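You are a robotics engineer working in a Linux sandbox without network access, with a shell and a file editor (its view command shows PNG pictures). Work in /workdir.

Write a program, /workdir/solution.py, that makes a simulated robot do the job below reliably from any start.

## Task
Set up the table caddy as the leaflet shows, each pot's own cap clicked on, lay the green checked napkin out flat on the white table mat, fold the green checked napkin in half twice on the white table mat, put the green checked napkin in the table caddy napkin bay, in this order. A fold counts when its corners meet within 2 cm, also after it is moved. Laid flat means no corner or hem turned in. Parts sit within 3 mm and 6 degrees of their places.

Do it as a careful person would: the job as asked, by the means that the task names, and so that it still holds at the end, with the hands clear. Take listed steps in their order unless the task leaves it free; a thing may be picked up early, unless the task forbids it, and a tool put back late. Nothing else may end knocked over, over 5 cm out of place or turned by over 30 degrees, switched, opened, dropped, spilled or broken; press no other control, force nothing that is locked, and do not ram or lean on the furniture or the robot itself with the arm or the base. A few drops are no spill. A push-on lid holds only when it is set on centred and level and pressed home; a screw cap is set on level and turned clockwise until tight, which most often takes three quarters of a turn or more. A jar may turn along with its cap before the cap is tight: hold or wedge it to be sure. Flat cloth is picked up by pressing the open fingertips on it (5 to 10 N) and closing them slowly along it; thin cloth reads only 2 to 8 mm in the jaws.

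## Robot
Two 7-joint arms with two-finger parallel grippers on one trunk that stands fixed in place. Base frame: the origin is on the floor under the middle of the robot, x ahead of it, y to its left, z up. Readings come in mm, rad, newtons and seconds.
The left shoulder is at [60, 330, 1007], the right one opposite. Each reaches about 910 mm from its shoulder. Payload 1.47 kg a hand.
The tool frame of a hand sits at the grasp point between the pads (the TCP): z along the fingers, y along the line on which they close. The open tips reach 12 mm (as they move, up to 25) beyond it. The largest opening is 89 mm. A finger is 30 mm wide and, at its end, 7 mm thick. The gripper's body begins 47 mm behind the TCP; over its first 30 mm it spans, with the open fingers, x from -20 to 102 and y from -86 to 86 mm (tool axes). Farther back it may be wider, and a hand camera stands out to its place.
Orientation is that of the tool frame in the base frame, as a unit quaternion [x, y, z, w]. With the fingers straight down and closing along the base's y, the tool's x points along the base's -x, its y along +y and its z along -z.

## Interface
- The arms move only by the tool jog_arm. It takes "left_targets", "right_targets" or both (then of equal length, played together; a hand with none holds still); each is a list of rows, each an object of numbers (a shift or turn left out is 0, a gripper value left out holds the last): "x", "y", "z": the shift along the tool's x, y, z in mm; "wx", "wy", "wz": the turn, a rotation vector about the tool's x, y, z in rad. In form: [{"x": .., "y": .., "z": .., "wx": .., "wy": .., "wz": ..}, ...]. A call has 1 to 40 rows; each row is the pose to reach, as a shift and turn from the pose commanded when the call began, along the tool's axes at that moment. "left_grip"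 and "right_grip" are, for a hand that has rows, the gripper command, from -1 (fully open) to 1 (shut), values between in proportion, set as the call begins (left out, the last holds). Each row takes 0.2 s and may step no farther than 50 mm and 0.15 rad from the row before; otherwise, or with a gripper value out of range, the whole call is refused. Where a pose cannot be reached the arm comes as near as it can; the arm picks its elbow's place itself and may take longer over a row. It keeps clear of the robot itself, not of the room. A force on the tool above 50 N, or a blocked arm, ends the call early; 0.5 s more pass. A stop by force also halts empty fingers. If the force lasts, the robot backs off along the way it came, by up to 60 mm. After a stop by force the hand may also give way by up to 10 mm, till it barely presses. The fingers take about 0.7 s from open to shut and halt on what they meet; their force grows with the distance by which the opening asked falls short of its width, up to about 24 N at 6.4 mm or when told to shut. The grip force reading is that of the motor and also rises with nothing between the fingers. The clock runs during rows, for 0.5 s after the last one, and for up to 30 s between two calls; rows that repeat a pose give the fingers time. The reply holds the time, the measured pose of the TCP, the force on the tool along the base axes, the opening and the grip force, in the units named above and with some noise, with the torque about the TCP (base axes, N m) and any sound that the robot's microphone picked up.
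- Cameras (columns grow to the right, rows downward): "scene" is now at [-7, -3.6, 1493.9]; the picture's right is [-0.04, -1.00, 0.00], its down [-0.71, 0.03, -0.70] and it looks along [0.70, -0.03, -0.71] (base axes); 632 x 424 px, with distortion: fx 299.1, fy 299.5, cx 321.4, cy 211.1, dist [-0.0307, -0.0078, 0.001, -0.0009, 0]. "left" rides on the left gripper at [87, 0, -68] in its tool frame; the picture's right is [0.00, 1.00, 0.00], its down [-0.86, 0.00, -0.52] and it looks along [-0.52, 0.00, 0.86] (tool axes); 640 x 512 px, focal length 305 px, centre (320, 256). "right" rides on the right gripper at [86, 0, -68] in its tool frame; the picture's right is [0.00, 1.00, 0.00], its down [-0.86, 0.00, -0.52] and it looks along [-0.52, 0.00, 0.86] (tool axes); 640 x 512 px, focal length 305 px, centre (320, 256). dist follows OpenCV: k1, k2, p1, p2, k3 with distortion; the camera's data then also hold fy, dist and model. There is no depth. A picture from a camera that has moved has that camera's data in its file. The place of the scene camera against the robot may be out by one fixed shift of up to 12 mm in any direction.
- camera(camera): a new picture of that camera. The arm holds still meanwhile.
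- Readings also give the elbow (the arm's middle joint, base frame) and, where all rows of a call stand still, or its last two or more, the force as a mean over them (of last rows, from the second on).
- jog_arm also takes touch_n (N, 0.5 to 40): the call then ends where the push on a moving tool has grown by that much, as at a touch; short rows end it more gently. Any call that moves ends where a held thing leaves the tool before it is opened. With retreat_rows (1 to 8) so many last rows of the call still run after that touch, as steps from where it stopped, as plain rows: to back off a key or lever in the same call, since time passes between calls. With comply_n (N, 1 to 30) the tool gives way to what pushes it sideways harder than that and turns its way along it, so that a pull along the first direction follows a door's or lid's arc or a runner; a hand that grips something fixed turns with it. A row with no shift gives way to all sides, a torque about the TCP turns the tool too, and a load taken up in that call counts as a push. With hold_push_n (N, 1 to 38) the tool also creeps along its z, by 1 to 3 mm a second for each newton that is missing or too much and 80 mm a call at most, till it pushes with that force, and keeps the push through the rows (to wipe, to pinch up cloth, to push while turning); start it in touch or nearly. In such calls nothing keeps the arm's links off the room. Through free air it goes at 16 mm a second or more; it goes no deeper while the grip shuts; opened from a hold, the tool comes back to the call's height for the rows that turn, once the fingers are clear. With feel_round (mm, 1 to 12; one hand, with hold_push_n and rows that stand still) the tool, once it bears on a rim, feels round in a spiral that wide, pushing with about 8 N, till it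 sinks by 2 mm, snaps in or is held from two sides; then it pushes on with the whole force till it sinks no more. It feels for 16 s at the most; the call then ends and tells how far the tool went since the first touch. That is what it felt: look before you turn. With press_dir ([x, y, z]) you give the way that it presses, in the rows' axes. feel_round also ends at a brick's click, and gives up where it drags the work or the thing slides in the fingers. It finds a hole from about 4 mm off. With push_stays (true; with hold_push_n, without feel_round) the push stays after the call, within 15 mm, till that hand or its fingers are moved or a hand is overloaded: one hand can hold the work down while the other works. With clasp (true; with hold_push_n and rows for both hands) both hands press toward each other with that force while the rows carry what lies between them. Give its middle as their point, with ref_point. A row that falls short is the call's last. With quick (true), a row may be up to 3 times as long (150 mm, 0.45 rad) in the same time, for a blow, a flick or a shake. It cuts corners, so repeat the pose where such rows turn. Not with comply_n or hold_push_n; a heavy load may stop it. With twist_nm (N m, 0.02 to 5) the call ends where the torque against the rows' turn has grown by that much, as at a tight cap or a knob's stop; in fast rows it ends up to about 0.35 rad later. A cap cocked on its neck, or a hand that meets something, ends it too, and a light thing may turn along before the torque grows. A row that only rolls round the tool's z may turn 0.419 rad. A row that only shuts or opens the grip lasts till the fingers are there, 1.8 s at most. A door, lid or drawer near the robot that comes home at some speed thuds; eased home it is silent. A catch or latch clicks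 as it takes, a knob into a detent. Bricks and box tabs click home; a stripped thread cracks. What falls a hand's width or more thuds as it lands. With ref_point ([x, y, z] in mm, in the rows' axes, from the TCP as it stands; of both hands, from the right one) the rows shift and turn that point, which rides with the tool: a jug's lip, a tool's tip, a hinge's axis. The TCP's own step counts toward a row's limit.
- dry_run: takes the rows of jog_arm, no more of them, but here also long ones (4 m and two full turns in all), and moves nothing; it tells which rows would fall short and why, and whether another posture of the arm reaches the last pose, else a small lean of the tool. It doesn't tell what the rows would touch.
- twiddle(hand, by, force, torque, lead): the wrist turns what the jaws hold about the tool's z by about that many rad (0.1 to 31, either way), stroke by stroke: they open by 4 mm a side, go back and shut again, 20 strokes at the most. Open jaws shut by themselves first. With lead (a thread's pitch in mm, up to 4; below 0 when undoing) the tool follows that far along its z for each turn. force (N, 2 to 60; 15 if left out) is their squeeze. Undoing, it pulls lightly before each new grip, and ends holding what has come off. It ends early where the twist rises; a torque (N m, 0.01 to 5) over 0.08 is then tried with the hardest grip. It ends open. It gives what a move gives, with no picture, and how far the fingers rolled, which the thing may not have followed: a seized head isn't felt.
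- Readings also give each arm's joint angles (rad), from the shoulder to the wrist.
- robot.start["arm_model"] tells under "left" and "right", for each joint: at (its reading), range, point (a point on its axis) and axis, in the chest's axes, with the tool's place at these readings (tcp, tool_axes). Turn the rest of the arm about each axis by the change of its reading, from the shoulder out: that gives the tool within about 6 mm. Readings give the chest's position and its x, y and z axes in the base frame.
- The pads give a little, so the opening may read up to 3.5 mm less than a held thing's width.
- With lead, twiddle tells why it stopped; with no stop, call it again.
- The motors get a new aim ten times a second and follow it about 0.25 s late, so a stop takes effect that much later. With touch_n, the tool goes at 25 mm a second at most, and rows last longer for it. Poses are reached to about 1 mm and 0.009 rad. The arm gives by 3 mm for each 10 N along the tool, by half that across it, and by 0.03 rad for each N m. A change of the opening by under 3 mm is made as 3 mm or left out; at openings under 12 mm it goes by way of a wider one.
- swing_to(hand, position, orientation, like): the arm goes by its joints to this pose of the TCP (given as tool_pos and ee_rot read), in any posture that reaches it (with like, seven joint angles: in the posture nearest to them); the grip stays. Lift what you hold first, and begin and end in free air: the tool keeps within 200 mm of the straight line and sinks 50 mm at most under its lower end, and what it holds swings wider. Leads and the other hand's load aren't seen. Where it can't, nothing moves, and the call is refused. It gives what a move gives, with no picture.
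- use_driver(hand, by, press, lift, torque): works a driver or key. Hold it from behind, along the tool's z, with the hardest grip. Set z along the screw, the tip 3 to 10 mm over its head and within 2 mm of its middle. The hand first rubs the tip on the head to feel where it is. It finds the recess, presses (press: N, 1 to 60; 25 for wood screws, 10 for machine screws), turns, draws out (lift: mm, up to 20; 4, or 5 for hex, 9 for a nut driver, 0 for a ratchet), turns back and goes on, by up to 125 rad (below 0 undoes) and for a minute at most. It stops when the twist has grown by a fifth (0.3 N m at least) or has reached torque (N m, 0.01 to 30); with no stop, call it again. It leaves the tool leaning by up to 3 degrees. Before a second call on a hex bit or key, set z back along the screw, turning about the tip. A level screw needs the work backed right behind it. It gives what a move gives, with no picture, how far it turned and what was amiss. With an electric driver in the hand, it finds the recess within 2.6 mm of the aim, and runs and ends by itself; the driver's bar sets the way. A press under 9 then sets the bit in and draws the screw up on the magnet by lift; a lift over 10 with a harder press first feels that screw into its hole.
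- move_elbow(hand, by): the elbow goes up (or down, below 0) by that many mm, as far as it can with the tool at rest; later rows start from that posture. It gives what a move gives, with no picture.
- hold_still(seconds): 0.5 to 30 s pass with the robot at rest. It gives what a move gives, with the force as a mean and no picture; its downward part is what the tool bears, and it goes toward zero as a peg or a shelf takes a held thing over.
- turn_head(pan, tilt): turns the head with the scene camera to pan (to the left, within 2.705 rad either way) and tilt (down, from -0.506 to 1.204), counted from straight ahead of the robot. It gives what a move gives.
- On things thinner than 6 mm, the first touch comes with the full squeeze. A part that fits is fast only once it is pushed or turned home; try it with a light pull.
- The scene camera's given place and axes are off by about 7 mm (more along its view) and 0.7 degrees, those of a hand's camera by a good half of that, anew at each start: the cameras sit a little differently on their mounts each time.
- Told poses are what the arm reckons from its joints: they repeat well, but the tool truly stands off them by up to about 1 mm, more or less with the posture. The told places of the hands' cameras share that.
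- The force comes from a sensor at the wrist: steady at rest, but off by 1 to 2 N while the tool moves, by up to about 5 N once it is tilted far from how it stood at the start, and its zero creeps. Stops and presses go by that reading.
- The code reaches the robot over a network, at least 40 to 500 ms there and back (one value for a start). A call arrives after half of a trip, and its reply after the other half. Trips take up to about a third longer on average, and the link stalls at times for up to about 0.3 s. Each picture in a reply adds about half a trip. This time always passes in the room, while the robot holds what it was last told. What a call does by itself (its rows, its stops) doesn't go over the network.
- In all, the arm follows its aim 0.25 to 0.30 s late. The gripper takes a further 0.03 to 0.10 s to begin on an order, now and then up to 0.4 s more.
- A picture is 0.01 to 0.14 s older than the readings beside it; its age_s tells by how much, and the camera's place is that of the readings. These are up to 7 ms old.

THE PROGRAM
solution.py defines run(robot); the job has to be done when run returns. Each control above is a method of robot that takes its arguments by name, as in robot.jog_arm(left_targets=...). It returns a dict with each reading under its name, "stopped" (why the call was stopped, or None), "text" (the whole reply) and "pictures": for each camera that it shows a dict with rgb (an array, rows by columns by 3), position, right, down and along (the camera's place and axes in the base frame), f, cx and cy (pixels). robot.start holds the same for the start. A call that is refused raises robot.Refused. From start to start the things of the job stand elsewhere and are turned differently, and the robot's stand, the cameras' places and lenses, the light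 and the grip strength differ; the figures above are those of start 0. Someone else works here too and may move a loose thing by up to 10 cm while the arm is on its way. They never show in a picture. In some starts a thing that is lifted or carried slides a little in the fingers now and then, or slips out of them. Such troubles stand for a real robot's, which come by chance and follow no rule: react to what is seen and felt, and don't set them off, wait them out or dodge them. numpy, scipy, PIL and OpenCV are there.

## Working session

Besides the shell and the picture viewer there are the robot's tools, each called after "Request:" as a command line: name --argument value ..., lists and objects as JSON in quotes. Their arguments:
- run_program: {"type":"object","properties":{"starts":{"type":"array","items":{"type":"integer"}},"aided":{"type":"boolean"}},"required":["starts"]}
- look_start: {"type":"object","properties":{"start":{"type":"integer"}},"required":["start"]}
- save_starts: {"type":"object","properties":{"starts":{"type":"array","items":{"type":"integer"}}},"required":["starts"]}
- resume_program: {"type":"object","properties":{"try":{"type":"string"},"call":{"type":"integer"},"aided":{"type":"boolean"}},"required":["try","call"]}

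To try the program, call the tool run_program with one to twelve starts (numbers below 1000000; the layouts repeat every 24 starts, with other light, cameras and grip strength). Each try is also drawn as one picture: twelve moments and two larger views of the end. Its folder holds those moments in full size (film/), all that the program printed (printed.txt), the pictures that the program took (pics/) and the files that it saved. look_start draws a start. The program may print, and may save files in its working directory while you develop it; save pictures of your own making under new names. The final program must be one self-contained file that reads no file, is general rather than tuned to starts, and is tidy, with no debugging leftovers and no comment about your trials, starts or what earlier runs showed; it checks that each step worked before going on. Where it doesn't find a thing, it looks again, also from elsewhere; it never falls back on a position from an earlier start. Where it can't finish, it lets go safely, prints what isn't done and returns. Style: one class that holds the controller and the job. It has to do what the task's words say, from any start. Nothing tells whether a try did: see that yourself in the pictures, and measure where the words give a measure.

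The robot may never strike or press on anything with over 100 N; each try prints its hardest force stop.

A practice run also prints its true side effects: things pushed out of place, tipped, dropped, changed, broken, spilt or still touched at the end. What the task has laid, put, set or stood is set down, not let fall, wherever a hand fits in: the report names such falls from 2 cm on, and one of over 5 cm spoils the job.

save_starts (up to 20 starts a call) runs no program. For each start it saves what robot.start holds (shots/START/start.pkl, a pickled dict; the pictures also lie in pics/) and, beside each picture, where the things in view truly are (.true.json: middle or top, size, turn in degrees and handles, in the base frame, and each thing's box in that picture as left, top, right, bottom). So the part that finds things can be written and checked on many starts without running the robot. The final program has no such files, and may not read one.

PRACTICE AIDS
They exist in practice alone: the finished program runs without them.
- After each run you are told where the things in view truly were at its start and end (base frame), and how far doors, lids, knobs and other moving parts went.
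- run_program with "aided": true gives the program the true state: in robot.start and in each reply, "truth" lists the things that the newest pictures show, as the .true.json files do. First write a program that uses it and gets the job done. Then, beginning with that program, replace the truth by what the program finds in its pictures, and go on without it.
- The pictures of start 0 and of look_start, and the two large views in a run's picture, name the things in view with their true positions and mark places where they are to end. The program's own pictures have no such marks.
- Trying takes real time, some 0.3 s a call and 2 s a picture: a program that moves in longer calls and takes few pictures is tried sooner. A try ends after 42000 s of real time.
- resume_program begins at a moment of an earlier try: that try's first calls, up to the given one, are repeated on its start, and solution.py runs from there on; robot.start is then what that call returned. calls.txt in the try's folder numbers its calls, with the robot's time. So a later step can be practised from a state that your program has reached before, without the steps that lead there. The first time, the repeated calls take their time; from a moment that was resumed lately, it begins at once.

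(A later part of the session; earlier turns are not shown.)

View /workdir/view/a.png

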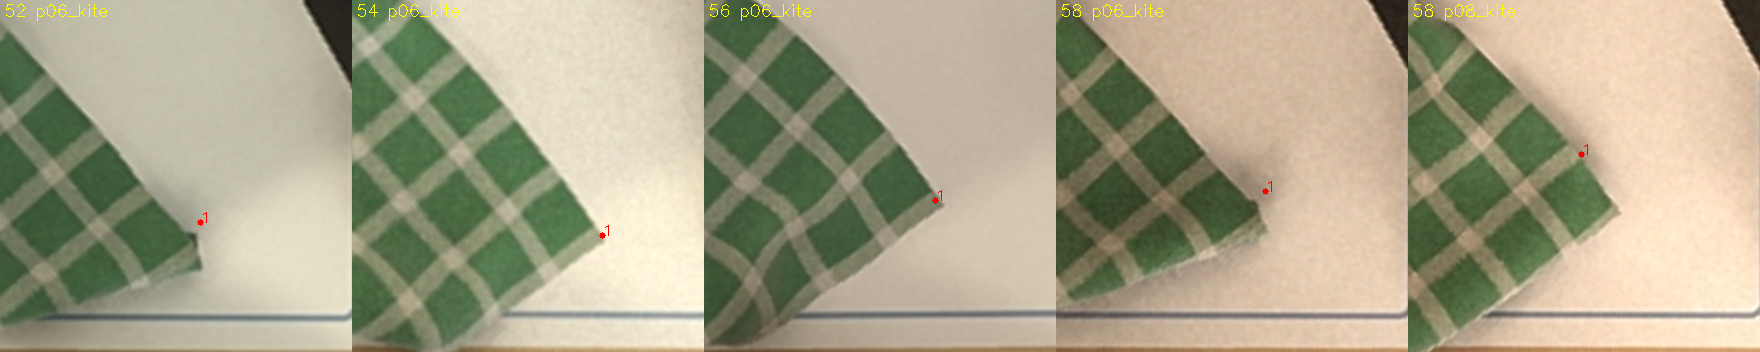

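```bash
cd /workdir && wc -l src/*.py && cat src/a_head.py src/b_arms.py
```

```text
  113 src/a_head.py
  143 src/b_arms.py
  171 src/c_sight.py
  257 src/d_caddy.py
  146 src/e_cloth_sight.py
  105 src/f_cloth_hands.py
  254 src/g_napkin.py
   62 src/z_job.py
 1251 total
"""Set up the table caddy, then spread the napkin, fold it twice and lay it in the caddy's bay.

Lengths are in mm and angles in degrees, in the robot's base frame. A hand's pose is
[x, y, z, yaw, lean x, lean y]: the place of its closed fingertips, the heading of its camera
side, and the way and angle that the fingers point off straight down.
"""
from contextlib import suppress

import cv2
import numpy as np
from scipy.ndimage import gaussian_filter1d, median_filter
from scipy.optimize import least_squares
from scipy.spatial.transform import Rotation

STEPS = ('set up the caddy', 'lay the napkin flat', 'fold it twice', 'put it in its bay')

LEFT, RIGHT = 'left', 'right'
HANDS = (LEFT, RIGHT)
SIDE = {LEFT: 1, RIGHT: -1}
SHOULDER = {LEFT: np.array([60., 330., 1007.]), RIGHT: np.array([60., -330., 1007.])}
UPPER_ARM, FOREARM, WRIST_OFFSET, WRIST_TO_TIP = 297.7, 351.2, 76., 271.
TIP = 24.                        # from the TCP to the closed fingertips
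CAMERA = np.array([86., 0., -68. - TIP])
WIDE = 89.
PARK = {LEFT: (680, 390, 900), RIGHT: (600, -330, 960)}
UP = np.array([0., 0., 1.])

# Heights of the table, the parts board, the caddy's floor, its wells' rim and a fitted cap's foot.
TABLE, BOARD, FLOOR, RIM, CAP_SEAT = 740., 748., 746., 762., 797.
WELL_PITCH, WELLS_TO_BAY, BAY = 66., 134., 200.
MAT, NAPKIN, STRIPE = 380., 333., 9.         # the mat's and the napkin's side, a pale stripe's width
HALF = NAPKIN / 2
COLOURS = ('white', 'red', 'green')          # salt, pepper, picks: the leaflet's order, left to right
CAP_HOLES = {'white': (8, 7.3), 'red': (8, 7.3), 'green': (1, 9.)}   # count, distance from the middle

# Taking a hem by its faces: how far it hangs over the table's edge, and how the hands come at it.
OVERHANG, SCOOP_TILT, SCOOP_OPENING = 23., 50, 52
SPLAY = {LEFT: 0, RIGHT: 16}
SCOOP_POSTURE = {LEFT: [1.1, 0.6, -0.7, 2.6, 0.1, -0.7], RIGHT: [1.2, 0.6, -0.55, 2.5, 0., -0.7]}
LOWER_TIP = [(-35, 30), (-35, -32), (-15, -28), (-5, -16), (-4, 4)]   # its way, from the table's edge
TAB_FALL = 29.                   # how far beyond the fingertips such a hem comes to lie

# Round things as convex pieces, each a list of rings (radius, height).
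NECK = [[(15, 49.8), (15, 58.4), (13.6, 60)], [(11.9, 60)]]
SHAPES = {
    'pot': [[(17.4, 0), (17.9, 1), (17.9, 49.8)]] + NECK,
    'sunk pot': [[(17.9, RIM - FLOOR), (17.9, 49.8)]] + NECK,
    'cap': [[(18, 0), (17.6, 12.1), (16.1, 14)], [(16.1, 14)]],
    'well': [[(18.6, 0)]],
}
CIRCLE = np.array([[np.cos(a), np.sin(a), 0] for a in np.linspace(0, 2 * np.pi, 48, endpoint=False)])

# The table as a grid of places to search.
CELL = 2.
GRID = np.stack(np.meshgrid(np.arange(440, 1020, CELL), np.arange(-680, 560, CELL), indexing='ij'), -1)


def unit(v):
    return np.asarray(v, float) / max(np.linalg.norm(v), 1e-9)


def gap(a, b):
    """Distance between two places, seen from above."""
    return float(np.hypot(a[0] - b[0], a[1] - b[1]))


def heading(v):
    return float(np.degrees(np.arctan2(v[1], v[0])))


def toward(angle):
    return np.array([np.cos(np.radians(angle)), np.sin(np.radians(angle))])


def wrap(angle, period=360):
    return (angle + period / 2) % period - period / 2


def pose(xy, z, yaw, lean=(0, 0)):
    return np.array([xy[0], xy[1], z, yaw, lean[0], lean[1]], float)


def moved(q, shift):
    return q + np.r_[shift, np.zeros(len(q) - len(shift))]


def raised(q, dz):
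    return moved(q, dz * UP)


def attitude(q):
    """The tool frame's orientation at a pose."""
    return (Rotation.from_rotvec([q[5], -q[4], 0], degrees=True)
            * Rotation.from_euler('xz', [180, q[3]], degrees=True))


class CaddyJob:
    """Drives both arms through the job. A step that goes wrong raises RuntimeError and is tried again."""

    def __init__(self, robot):
        self.robot = robot
        self.state = dict(robot.start)
        self.done = 0                    # how many of the job's steps are done
        self.heard_snap = False
        self.mount = np.zeros(6)         # how the right camera sits off its told place
        self.caddy = None                # (middle well, heading from the wells into the bay)
        self.slots = ['well'] * 3        # what tops each well: 'well', 'sunk pot' or 'cap'
        self.parts = {}                  # (kind, colour): foot of a part that is still loose
        self.board_yaw = 0.
        self.carried = None              # (foot in the tool frame, where it was taken from)
        self.mat = self.edge = None      # the mat's middle, the x of the table's front edge
        self.napkin = None               # its corners as last seen: near and far, each left and right
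        self.relays = 0                  # how often in a row it was laid again from its near corners

    # ------------------------------------------------------------------ arms

    def call(self, name, **args):
        try:
            reply = getattr(self.robot, name)(**args)
        except self.robot.Refused as refusal:
            raise RuntimeError(f'{name} was refused: {refusal}') from refusal
        self.state.update(reply)
        self.heard_snap |= any('heard' in line and ('snap' in line or 'click' in line)
                               for line in reply['text'].splitlines())
        return reply

    def frame(self, hand):
        return np.array(self.state[hand + '_tool_pos'], float), Rotation.from_quat(self.state[hand + '_ee_rot'])

    def width(self, hand):
        return self.state[hand + '_grip_width']

    def at(self, hand):
        """The hand's measured pose."""
        tcp, turn = self.frame(hand)
        return self.pose_of(hand, tcp + TIP * turn.apply(UP), turn)

    @staticmethod
    def pose_of(hand, tip, turn):
        """The pose with the fingertips at a place and the tool frame turned so."""
        fingers = turn.apply(UP)
        lean = unit(fingers[:2]) * np.degrees(np.arccos(np.clip(-fingers[2], -1, 1)))
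        upright = Rotation.from_rotvec([lean[1], -lean[0], 0], degrees=True).inv() * turn
        outward = heading(tip - SHOULDER[hand])
        return pose(tip, tip[2], outward + wrap(heading(upright.apply([1, 0, 0])) - outward), lean)

    @staticmethod
    def posture(hand, q):
        """How far the wrist is from the shoulder at a pose, and how far the upper arm tips forward."""
        fingers = attitude(q).apply(UP)
        wrist = q[:3] - WRIST_TO_TIP * fingers - SHOULDER[hand]
        wrist -= WRIST_OFFSET * unit(wrist - fingers * (wrist @ fingers))
        span = np.linalg.norm(wrist)
        bend = (UPPER_ARM ** 2 + span ** 2 - FOREARM ** 2) / (2 * UPPER_ARM * span)
        return span, np.degrees(np.arccos(wrist[2] / span) - np.arccos(np.clip(bend, -1, 1)))

    def within_reach(self, hand, q, span):
        """The pose, leant outward till the arm reaches it or inward till the elbow stays in front."""
        if span is None:
            return q
        q = q.copy()
        offset = q[:3] - SHOULDER[hand]
        outward = unit(offset[:2])
        most = 74 + heading([np.linalg.norm(offset[:2]), offset[2]])
        while self.posture(hand, q)[0] > span and q[4:] @ outward < most:
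            q[4:] += 0.5 * outward
        while self.posture(hand, q)[1] < 26.2 and self.posture(hand, q)[0] < span - 3 and q[4:] @ outward > -40:
            q[4:] -= 0.5 * outward
        return q

    def rows_along(self, paths, step, span):
        """Tool frames, a row apart, along each hand's list of poses; span None keeps their leans."""
        def frames(poses):
            return {h: (q[:3] - TIP * attitude(q).apply(UP), attitude(q)) for h, q in poses.items()}

        def pieces(a, b, length, angle):
            return int(np.ceil(max(max(np.linalg.norm(b[h][0] - a[h][0]) / length,
                                       (a[h][1].inv() * b[h][1]).magnitude() / angle, 1e-6) for h in a)))

        here = {h: self.at(h) for h in paths}
        knots = [{h: self.frame(h) for h in paths}]
        for leg in zip(*paths.values()):
            there = {h: self.within_reach(h, q, span) for h, q in zip(paths, leg)}
            count = max(pieces(frames(here), frames(there), step, 0.14),
                        *(int(abs(there[h][3] - here[h][3]) / 8) + 1 for h in paths))
            knots += [frames({h: self.within_reach(h, here[h] + (there[h] - here[h]) * i / count, span and span + 15)
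                              for h in paths}) for i in range(1, count)] + [frames(there)]
            here = there
        rows = []
        for a, b in zip(knots, knots[1:]):
            count = pieces(a, b, min(49, 1.3 * step), 0.147)
            rows += [{h: (a[h][0] + (b[h][0] - a[h][0]) * i / count,
                          a[h][1] * Rotation.from_rotvec((a[h][1].inv() * b[h][1]).as_rotvec() * i / count))
                      for h in paths} for i in range(1, count + 1)]
        return rows

    def jog(self, rows, grip, **options):
        """Play rows of tool frames in one call; grip is the opening that all its hands take."""
        for hand in rows[0]:
            tcp, turn = self.frame(hand)
            steps = [np.r_[turn.inv().apply(row[hand][0] - tcp), (turn.inv() * row[hand][1]).as_rotvec()] for row in rows]
            options[hand + '_targets'] = [dict(zip(('x', 'y', 'z', 'wx', 'wy', 'wz'), s.tolist())) for s in steps]
            if grip is not None:
                options[hand + '_grip'] = 1 - 2 * grip / WIDE
        return self.call('jog_arm', **options)['stopped']

    def move(self, paths, grip=None, step=48, span=605, wait=0, **options):
        """Take the hands through their poses in free air, after so many rows of waiting for the grip."""
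        rows = [{h: self.frame(h) for h in paths}] * wait + self.rows_along(paths, step, span)
        while rows:
            stopped = self.jog(rows[:40], grip, **options)
            if stopped:
                raise RuntimeError(f'a move was stopped: {stopped}')
            rows = rows[39:] if len(rows) > 40 else []

    def shift(self, shifts, rows=1, grip=None, **options):
        """Shift the hands in straight lines; returns why the call ended early, if it did."""
        start = {h: self.frame(h) for h in shifts}
        return self.jog([{h: (start[h][0] + np.asarray(shifts[h], float) * i / rows, start[h][1]) for h in shifts}
                         for i in range(1, rows + 1)], grip, **options)

    def grip(self, hand, opening):
        self.shift({hand: 0 * UP}, grip=opening)

    def rise(self, hands, z, grip=None):
        """Take the hands straight up to at least this height."""
        for _ in range(3):
            lacking = {h: max(z - self.at(h)[2], 0) * UP for h in hands}
            most = max(shift[2] for shift in lacking.values())
            if most < 5 or not self.shift(lacking, int(most / 40) + 1, grip):
                return

    def press_down(self, hand):
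        """Straight down, in the hand's tool axes."""
        return self.frame(hand)[1].inv().apply(-UP).tolist()

    def swing(self, hand, q, like=None):
        """Go to a pose by the joints, ending near the given joint angles, else with the elbow up and in front."""
        if like is None:
            q = self.within_reach(hand, q, 605)
            outward = heading(q[:3] - SHOULDER[hand])
            like = [-SIDE[hand] * np.radians(outward), 0.4, 0, 1.4, 0, 1.0, SIDE[hand] * np.radians(wrap(q[3] - outward))]
        try:
            self.call('swing_to', hand=hand, position=(q[:3] - TIP * attitude(q).apply(UP)).tolist(),
                      orientation=attitude(q).as_quat().tolist(), like=like)
        except RuntimeError:
            self.move({hand: [q]}, span=None)

    def park(self, hand):
        self.swing(hand, pose(PARK[hand], PARK[hand][2], 0))

    def withdraw(self, hand):
        """Open the hand and take it out of the way."""
        self.grip(hand, 58)
        self.rise([hand], 880)
        self.park(hand)
```

```bash
cd /workdir && cat src/f_cloth_hands.py src/g_napkin.py
```

```text
    # ------------------------------------------------------------------ handling cloth

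    @staticmethod
    def standing(xy, yaw, lean):
        """The pose that stands the fingertips on the table."""
        q = pose(xy, TABLE + 1, yaw, lean)
        return raised(q, np.abs(attitude(q).as_matrix()[2, :2]) @ (15, 7))

    def leans(self, hand, xy, way):
        """The leans along a given way with which the fingers reach a place on the table, the least first."""
        return [lean for lean in sorted(range(-25, 58), key=abs)
                if self.posture(hand, self.standing(xy, way, lean * toward(way)))[0] < 614]

    def least_lean(self, hand, xy, way):
        leans = self.leans(hand, xy, way)
        if not leans or xy[0] < self.edge + 5:
            raise RuntimeError('the napkin is out of reach')
        return leans[0]

    def hover(self, spots, opening):
        self.move({h: [raised(q, 85), raised(q, 14)] for h, q in spots.items()}, opening, span=640)

    def press_on(self, hands, force):
        """Stand the hands' fingertips on the cloth under them. Returns the options that keep up the push."""
        for hand in hands:
            self.shift({hand: -40 * UP}, touch_n=3.5)
        push = {'hold_push_n': force, 'press_dir': unit(np.mean([self.press_down(h) for h in hands], axis=0)).tolist()}
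        self.shift({h: 0 * UP for h in hands}, 3, **push)
        return push

    def pinch(self, spots, opening=44):
        """Pinch up the cloth at each hand's (place, yaw), in a ridge along that yaw."""
        poses = {}
        for hand, (xy, yaw) in spots.items():
            outward = heading(xy - SHOULDER[hand][:2])
            yaw = outward + np.clip(wrap(yaw - outward), -150, 150)
            poses[hand] = self.standing(xy, yaw, self.least_lean(hand, xy, yaw) * toward(yaw))
        self.hover(poses, opening)
        for hand in spots:
            self.shift({hand: 0 * UP}, grip=0, **self.press_on([hand], 7))
        self.shift({h: 25 * UP for h in spots}, 2, 0)
        self.check_cloth(spots)

    def holds_cloth(self, hand):
        return 0.8 <= self.width(hand) < 22

    def check_cloth(self, hands):
        if not all(self.holds_cloth(hand) for hand in hands):
            raise RuntimeError('the napkin is not in the fingers')

    def drag(self, paths):
        """Slide the cloth over the table under the fingertips."""
        self.hover({h: path[0] for h, path in paths.items()}, 0)
        push = self.press_on(paths, 6)
        paths = {h: [raised(q, self.at(h)[2] - path[0][2]) for q in path[1:]] for h, path in paths.items()}
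        self.move(paths, step=14, span=None, **push)
        self.rise(paths, TABLE + 85)

    def slide(self, ends, way, yaws):
        """Slide the cloth from one place to another under each hand, the fingers leaning a given way."""
        lean = max(self.least_lean(h, xy, way) for h in ends for xy in ends[h]) * toward(way)
        self.drag({h: [self.standing(xy, yaws[h], lean) for xy in ends[h]] for h in ends})

    @staticmethod
    def abreast(x, y, z, apart, yaws):
        """Poses for both hands side by side."""
        return [pose((x, y + SIDE[hand] * apart / 2), z, yaw) for hand, yaw in zip(HANDS, yaws)]

    def carry_cloth(self, pairs, step=48, span=605):
        """Take both hands, with the cloth in them, through pairs of poses."""
        self.move(dict(zip(HANDS, zip(*pairs))), step=step, span=span)
        self.check_cloth(HANDS)

    def stretch(self, most):
        """Draw the hands apart till the cloth is taut. Returns how far apart they are then."""
        between = self.at(LEFT)[:3] - self.at(RIGHT)[:3]
        each = (most - np.linalg.norm(between)) / 2
        self.shift({h: SIDE[h] * each * unit(between) for h in HANDS}, int(each / 5), touch_n=3)
        self.check_cloth(HANDS)
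        return gap(self.at(LEFT), self.at(RIGHT))

    def slanted(self, hand, place, tilt, splay, yaw, turn=0):
        """A pose whose pads keep a hem level and along y, the fingers tipped forward and splayed left; then turned."""
        return self.pose_of(hand, np.array(place, float), Rotation.from_euler('xyz', [splay, -tilt, turn], degrees=True)
                            * Rotation.from_euler('xz', [180, yaw], degrees=True))

    def scoop(self, places):
        """Take the hem that hangs over the table's edge by its faces, with each hand at its (y, splay, yaw)."""
        lower_tip = np.array(LOWER_TIP) + (self.edge, TABLE)
        paths = {}
        for hand, (y, splay, yaw) in sorted(places.items(), reverse=True):
            tips = lower_tip + SCOOP_OPENING / 2 * toward(SCOOP_TILT) + (4 - splay / 4) * toward(SCOOP_TILT - 90)
            paths[hand] = [self.slanted(hand, (x, y, z), SCOOP_TILT, splay, yaw) for x, z in tips]
            self.swing(hand, raised(paths[hand][0], 70), SCOOP_POSTURE[hand] + [0.6 + SIDE[hand] * np.radians(yaw)])
        self.move({h: path[:1] for h, path in paths.items()}, SCOOP_OPENING, span=None)
        self.move({h: path[1:] for h, path in paths.items()}, step=12, span=None)
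        self.shift({h: 0 * UP for h in places}, grip=0)
        self.check_cloth(places)

    def heap_on_mat(self, hand):
        """Lower the cloth that hangs from one hand onto the mat and let go of it."""
        x, y = self.mat - (60, 0)
        self.move({hand: [pose(self.at(hand), 1150, self.at(hand)[3]), pose((x, y), 1150, 60), pose((x, y + 90), 785, 60)]})
        self.withdraw(hand)

    # ------------------------------------------------------------------ laying the napkin flat

    def lane(self):
        """The y of the flat napkin's middle: as near the mat's as the caddy leaves room for."""
        middle, inward = self.caddy
        side = max((middle + depth * toward(inward) + 107 * toward(inward + 90))[1] for depth in (-40, 242))
        return max(self.mat[1] + 5, side + HALF + 12)

    def take_tip(self, tips, outline):
        """Lift the napkin with the left hand by the first tip that it reaches, else by an inner point."""
        inner = self.inner_point(outline)
        spots = [(tip - 20 * toward(way), way - 30) for tip, way in tips] + [(inner, heading(inner - SHOULDER[LEFT][:2]))]
        self.park(RIGHT)
        for xy, yaw in spots:
            if xy[0] > self.edge + 20 and 0 < xy[1] < 430 and self.leans(LEFT, xy, yaw):
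                self.pinch({LEFT: (xy, yaw)})
                return self.move({LEFT: [pose(xy - 45 * toward(yaw + 30), 900, self.at(LEFT)[3])]})
        raise RuntimeError('the napkin is out of reach')

    def trail(self, twist):
        """Trail the napkin from the left hand over the mat, like a kite. Returns its outline and its tail."""
        x, y = self.mat - (75, 0)
        self.move({LEFT: [pose((x, y + dy), z, yaw + twist) for dy, z, yaw in
                          ((-150, 1180, 65), (-120, 1140, 65), (20, 1080, 65), (295, 770, 60))]})
        self.check_cloth([LEFT])
        _, outline = self.see_napkin(self.mat + (-55, 35))
        return outline, outline[np.linalg.norm(outline - self.at(LEFT)[:2], axis=1).argmax()]

    def open_out(self, outline, tail):
        """Hold the kite's far hem too and lay the napkin down away from the robot, which bares a second corner."""
        along = unit(self.walk(outline, tail, 90) - self.walk(outline, tail, 20))
        inward = toward(heading(along) + 90)
        straight = 90
        while straight < 200 and abs((self.walk(outline, tail, straight + 10) - self.walk(outline, tail, 50)) @ inward) < 12:
            straight += 10
        self.pinch({RIGHT: (self.walk(outline, tail, max(80, straight - 35)) + 15 * inward, heading(along))}, 50)
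        y, yaws = self.mat[1] + 60, (30, 10)
        self.carry_cloth([[moved(self.at(h), (-15, 0, 120)) for h in HANDS], self.abreast(610, y, 1050, 290, yaws)])
        apart = self.stretch(420) - 8
        self.carry_cloth([self.abreast(self.edge + dx, y + dy, z, apart, yaws) for dx, dy, z in
                          ((-25, 0, 1010), (-25, 0, 950), (95, 0, 890), (275, 10, 805), (325, 10, 795))], 38)
        self.move({RIGHT: [moved(self.at(RIGHT), (-25, -10, 60))]}, 60, wait=1)

    def take_second_corner(self):
        _, outline = self.see_napkin(self.mat + (-25, 15))
        corner = outline[outline[:, 0].argmin()]
        if abs(gap(corner, self.at(LEFT)) - 300) > 80:
            raise RuntimeError('no second corner is bare')
        hem = heading(self.walk(outline, corner, -110) - self.walk(outline, corner, -20))
        self.pinch({RIGHT: (corner + 12 * toward(hem) + 23 * toward(hem - 90), hem)})
        self.hold_up({LEFT: (-60, -20, 150), RIGHT: (20, -60, 150)})

    def hold_up(self, lifts):
        """Lift the napkin by two corners and check by the hem between them that they are neighbours."""
        self.carry_cloth([[moved(self.at(h), lifts[h]) for h in HANDS], self.abreast(700, self.lane() + 25, 1085, 260, (90, 90))])
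        if not 270 < self.stretch(350) < 340:
            raise RuntimeError('the napkin is not held by two neighbouring corners')

    def take_two_corners(self, outline):
        """Work a crumpled or folded napkin into both hands. The tail of a kite is always a corner."""
        tips, twists = self.tips(outline), []
        for _ in range(8):
            if not self.holds_cloth(LEFT):
                self.take_tip(tips, outline)
                twists = [0, -12, 12, 0]
            outline, tail = self.trail(twists.pop(0))
            length = gap(tail, self.at(LEFT))
            try:
                if length > NAPKIN + 7:
                    self.open_out(outline, tail)
                    return self.take_second_corner()
            except RuntimeError as trouble:
                if not (self.holds_cloth(LEFT) and twists):
                    raise
                print('Trouble:', trouble)
            if length > NAPKIN - 33 and twists:
                self.withdraw(RIGHT)
                self.move({LEFT: [pose(self.mat + (-75, 150), 1120, 65)]})
            else:
                self.withdraw(LEFT)
                tips = sorted(self.tips(outline), key=lambda tip: gap(tip[0], tail))
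        raise RuntimeError('the napkin would not open')

    def take_near_corners(self, outline):
        """Lift a napkin that lies open, but not flat, by its near corners."""
        near, far = self.extremes(outline)
        across = unit(near[0] - near[1])
        self.pinch({h: (near[i] + 28 * unit(far[i] - near[i]) - 18 * SIDE[h] * across, heading(across))
                    for i, h in enumerate(HANDS)})
        self.hold_up({h: (40, 0, 150) for h in HANDS})

    def lay_toward_robot(self):
        """Lay the napkin down from two held corners and let these hang off the table's edge, where they straighten."""
        apart = gap(self.at(LEFT), self.at(RIGHT)) - 5

        def poses(*way):
            return [self.abreast(self.edge + dx, self.lane() + 25, z, apart, (90, 90)) for dx, z in way]

        self.carry_cloth(poses((375, 1070), (372, 1052)), 25)
        self.carry_cloth(poses((255, 1000), (20, 775), (-10, 756)), 35)
        self.move(dict(zip(HANDS, zip(*poses((-38, 765), (-33, 830), (92, 900))))), 36, 30, wait=1)
        self.park(LEFT)

    def pull_onto_mat(self):
        far = self.extremes(self.see_napkin((self.edge + 150, self.lane()))[1])[1]
        if gap(*far) < HALF:
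            raise RuntimeError('the napkin did not spread')
        across = unit(far[0] - far[1])
        ahead = toward(heading(across) - 90)
        goal = np.array([self.mat[0] - MAT / 2 + NAPKIN - 17, self.lane()])
        half = gap(*far) / 2 - 24
        self.slide({h: (corner - 24 * (ahead + SIDE[h] * across), goal + (0, SIDE[h] * half))
                    for h, corner in zip(HANDS, far)}, 14, {h: 14 for h in HANDS})
        self.park(LEFT)

    def lay_flat(self):
        """Lift the napkin by two corners, from wherever it lies, and lay it out on the mat."""
        if self.mat is None:
            self.find_mat()
        _, outline = self.see_napkin(self.mat + (0, 200))
        inner = self.inner_point(outline)
        if inner[1] < 0:
            self.pinch({RIGHT: (inner, heading(inner - SHOULDER[RIGHT][:2]))})
            self.heap_on_mat(RIGHT)
            _, outline = self.see_napkin(self.mat)
        if cv2.contourArea(outline.astype(np.float32)) > 0.7 * NAPKIN ** 2 and self.relays < 2:
            self.relays += 1
            self.take_near_corners(outline)
        else:
            self.relays = 0
            self.take_two_corners(outline)
        self.lay_toward_robot()
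        self.pull_onto_mat()
        self.inspect((self.mat[0], self.lane()), NAPKIN, NAPKIN, 18, 8.5)
        if np.abs(self.napkin - self.mat).max() > MAT / 2 + 20:
            raise RuntimeError('the napkin is not on the mat')

    # ------------------------------------------------------------------ folding it and putting it away

    def fold_once(self):
        """Lift the napkin by the middles of its sides, so that it hangs doubled, and lay it down so."""
        sides = self.napkin.mean(0)
        across = unit(sides[0] - sides[1])
        self.pinch({h: (side - 20 * SIDE[h] * across, heading(across)) for h, side in zip(HANDS, sides)})
        apart = gap(self.at(LEFT), self.at(RIGHT))

        def poses(*way):
            return [[moved(q, (0, 0, 0, 0, lean)) for q in self.abreast(self.mat[0] + dx, self.lane() + 10, z, apart, (90, 90))]
                    for dx, z, lean in way]

        self.carry_cloth([[raised(self.at(h), 150) for h in HANDS]]
                         + poses((65, 915, 0), (55, 880, 0), (-55, 790, 30), (-145, 750, 30)), 28, 625)
        self.move(dict(zip(HANDS, zip(*poses((-180, 775, 30), (-185, 830, 30), (-115, 900, 0))))), 30, 25, wait=1)
        self.park(LEFT)

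    def turn_strip(self, y):
        """Slide the once folded napkin round till its right end points at the robot."""
        left, right = self.napkin.mean(0)
        start, goal = (left + right) / 2, np.array([self.edge + HALF + 25, y])
        half, way = gap(left, right) / 2 - 32, heading(left - right)
        paths = {LEFT: [], RIGHT: []}
        for share in np.linspace(0, 1, 10):
            middle = start + (goal - start) * (min(share * 4, 1), share) + (0, 35 * np.sin(np.pi * share))
            yaw = way * (1 - share)
            for hand, lean in ((LEFT, min(77 * share, 35)), (RIGHT, 30 + 10 * share)):
                paths[hand].append(self.standing(middle + SIDE[hand] * half * toward(yaw), yaw, lean * toward(yaw)))
        self.drag(paths)
        self.move({h: [raised(q, 85) for q in path[-3::-3]] for h, path in paths.items()}, span=None)
        self.park(LEFT)

    def hang_over_edge(self, y):
        """Slide the strip till its near end hangs a little over the table's edge, square to it."""
        near, far = self.napkin
        across = unit(near[0] - near[1])
        half = gap(*near) / 2 - 22
        self.slide({h: (near[i] + 42 * unit(far[i] - near[i]) - 22 * SIDE[h] * across,
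                        (self.edge - OVERHANG + 42, y + SIDE[h] * half)) for i, h in enumerate(HANDS)},
                   0, {h: SIDE[h] * 90 for h in HANDS})
        self.park(LEFT)

    def fold_again(self):
        """Carry the strip's near corners, which hang over the table's edge, onto the far ones."""
        near, far = self.napkin
        styles = {h: (SPLAY[h], SIDE[h] * 90) for h in HANDS}
        self.scoop({h: (near[i][1] - 17 * SIDE[h], *styles[h]) for i, h in enumerate(HANDS)})
        ends = {h: np.array([far[i][0] - TAB_FALL, self.at(h)[1] + far[1][1] - near[1][1], TABLE + 20]) for i, h in enumerate(HANDS)}
        tilt = next((t for t in range(10, SCOOP_TILT) if all(
            self.posture(h, self.slanted(h, ends[h] + (12, 0, 0), t, *styles[h]))[0] < 622 for h in HANDS)), SCOOP_TILT)
        paths = {h: [self.slanted(h, ends[h] + (self.at(h)[:3] - ends[h]) * (1 - share, 1 - share, 0) + height * UP,
                                  SCOOP_TILT + (tilt - SCOOP_TILT) * min(share / 0.6, 1), *styles[h])
                     for share, height in ((0.12, 40), (0.36, 110), (0.54, 112), (0.88, 36), (1, 0))] for h in HANDS}
        self.move(paths, step=22, span=None)
        self.check_cloth(HANDS)
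        self.move({h: [moved(paths[h][-1], shift) for shift in ((8, 0, 10), (12, 0, 45), (-30, 0, 110))] for h in HANDS},
                  24, 20, None, wait=2)
        self.park(LEFT)

    def lift_folded(self):
        """Slide the twice folded napkin to the table's edge and lift it there by its crease."""
        near = self.napkin[0]
        grasp, y = near.mean(0) + 42 * toward(heading(near[0] - near[1]) - 90), self.lane() - 35
        self.slide({RIGHT: (grasp, (self.edge - OVERHANG + 42, y))}, 0, {RIGHT: -90})
        self.inspect((self.edge + 80, y), HALF, HALF)
        self.scoop({RIGHT: (self.napkin[..., 1].mean(), SPLAY[RIGHT], 90)})
        self.move({RIGHT: self.crease_path((58, 832, 25), (123, 927, 0))}, step=25, span=635)

    def crease_path(self, *way):
        """Poses for the hand that holds the crease, each by its distance from the table's edge, height and tilt."""
        return [self.slanted(RIGHT, (self.edge + dx, self.at(RIGHT)[1], z), tilt, SPLAY[RIGHT], 90) for dx, z, tilt in way]

    def settle_fold(self):
        """Let the twice folded napkin hang from its crease, which evens its layers, and lay it back."""
        self.lift_folded()
        self.move({RIGHT: self.crease_path((255, 920, 25), (240, 882, 28), (150, 825, 38), (70, 763, 45))}, step=25, span=635)
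        self.move({RIGHT: self.crease_path((45, 785, 45), (35, 870, 40))}, 30, 25, 635, wait=2)

    def fold_twice(self):
        y = self.lane() - 35
        self.fold_once()
        self.check_fold(*self.inspect((self.mat[0] - 70, self.lane()), NAPKIN, HALF), TABLE + 5, NAPKIN + 8, 18)
        self.turn_strip(y)
        self.inspect((self.edge + 190, y), HALF, NAPKIN)
        self.hang_over_edge(y)
        self.inspect((self.edge + 150, y), HALF, NAPKIN)
        self.fold_again()
        self.check_fold(*self.inspect((self.edge + 200, y), HALF, HALF), TABLE + 5, HALF + 7, 15)

    def over_bay(self, offset, z, tilt):
        """The right hand's pose that far left of the bay's middle, with the crease that it holds along the bay's side."""
        inward = self.caddy[1]
        return self.slanted(RIGHT, np.r_[self.bay() + offset * toward(inward + 90), z], -tilt, SPLAY[RIGHT], 90, inward - 90)

    def put_in_bay(self):
        """Trail the folded napkin by its crease over the caddy's side into the bay."""
        self.lift_folded()
        for offset, back in ((160, 115), (160, 200), (250, 115), (40, 30), (-150, 115)):
            self.move({RIGHT: [moved(self.over_bay(offset, 1000, 0), -back * toward(self.caddy[1]))]}, step=25, span=635)
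            pic = self.look()
            if self.track_caddy(pic, 2) or self.find_caddy([pic], 3):
                break
        else:
            raise RuntimeError('the caddy was not found')
        self.move({RIGHT: [self.over_bay(*way) for way in ((240, 975, 20), (270, 925, 25), (250, 895, 25), (170, 860, 25),
                                                           (90, 815, 28), (20, 790, 28), (-56, 768, 28))]}, step=25, span=635)
        self.check_cloth([RIGHT])
        self.move({RIGHT: [self.over_bay(-68, 795, 28), self.over_bay(-72, 880, 28)]}, 30, 25, 635, wait=2)
        pic, outline = self.inspect(self.bay(), HALF, HALF)
        self.check_fold(pic, outline, FLOOR + 6, HALF + 18, 14.5)
        if not (self.track_caddy(pic, 2) or self.find_caddy([pic], 3)):
            self.survey()
        sides = np.array([toward(self.caddy[1]), toward(self.caddy[1] + 90)])
        if np.abs((outline - self.bay()) @ sides.T).max() > BAY / 2 + 4:
            raise RuntimeError('the napkin is not inside its bay')
```

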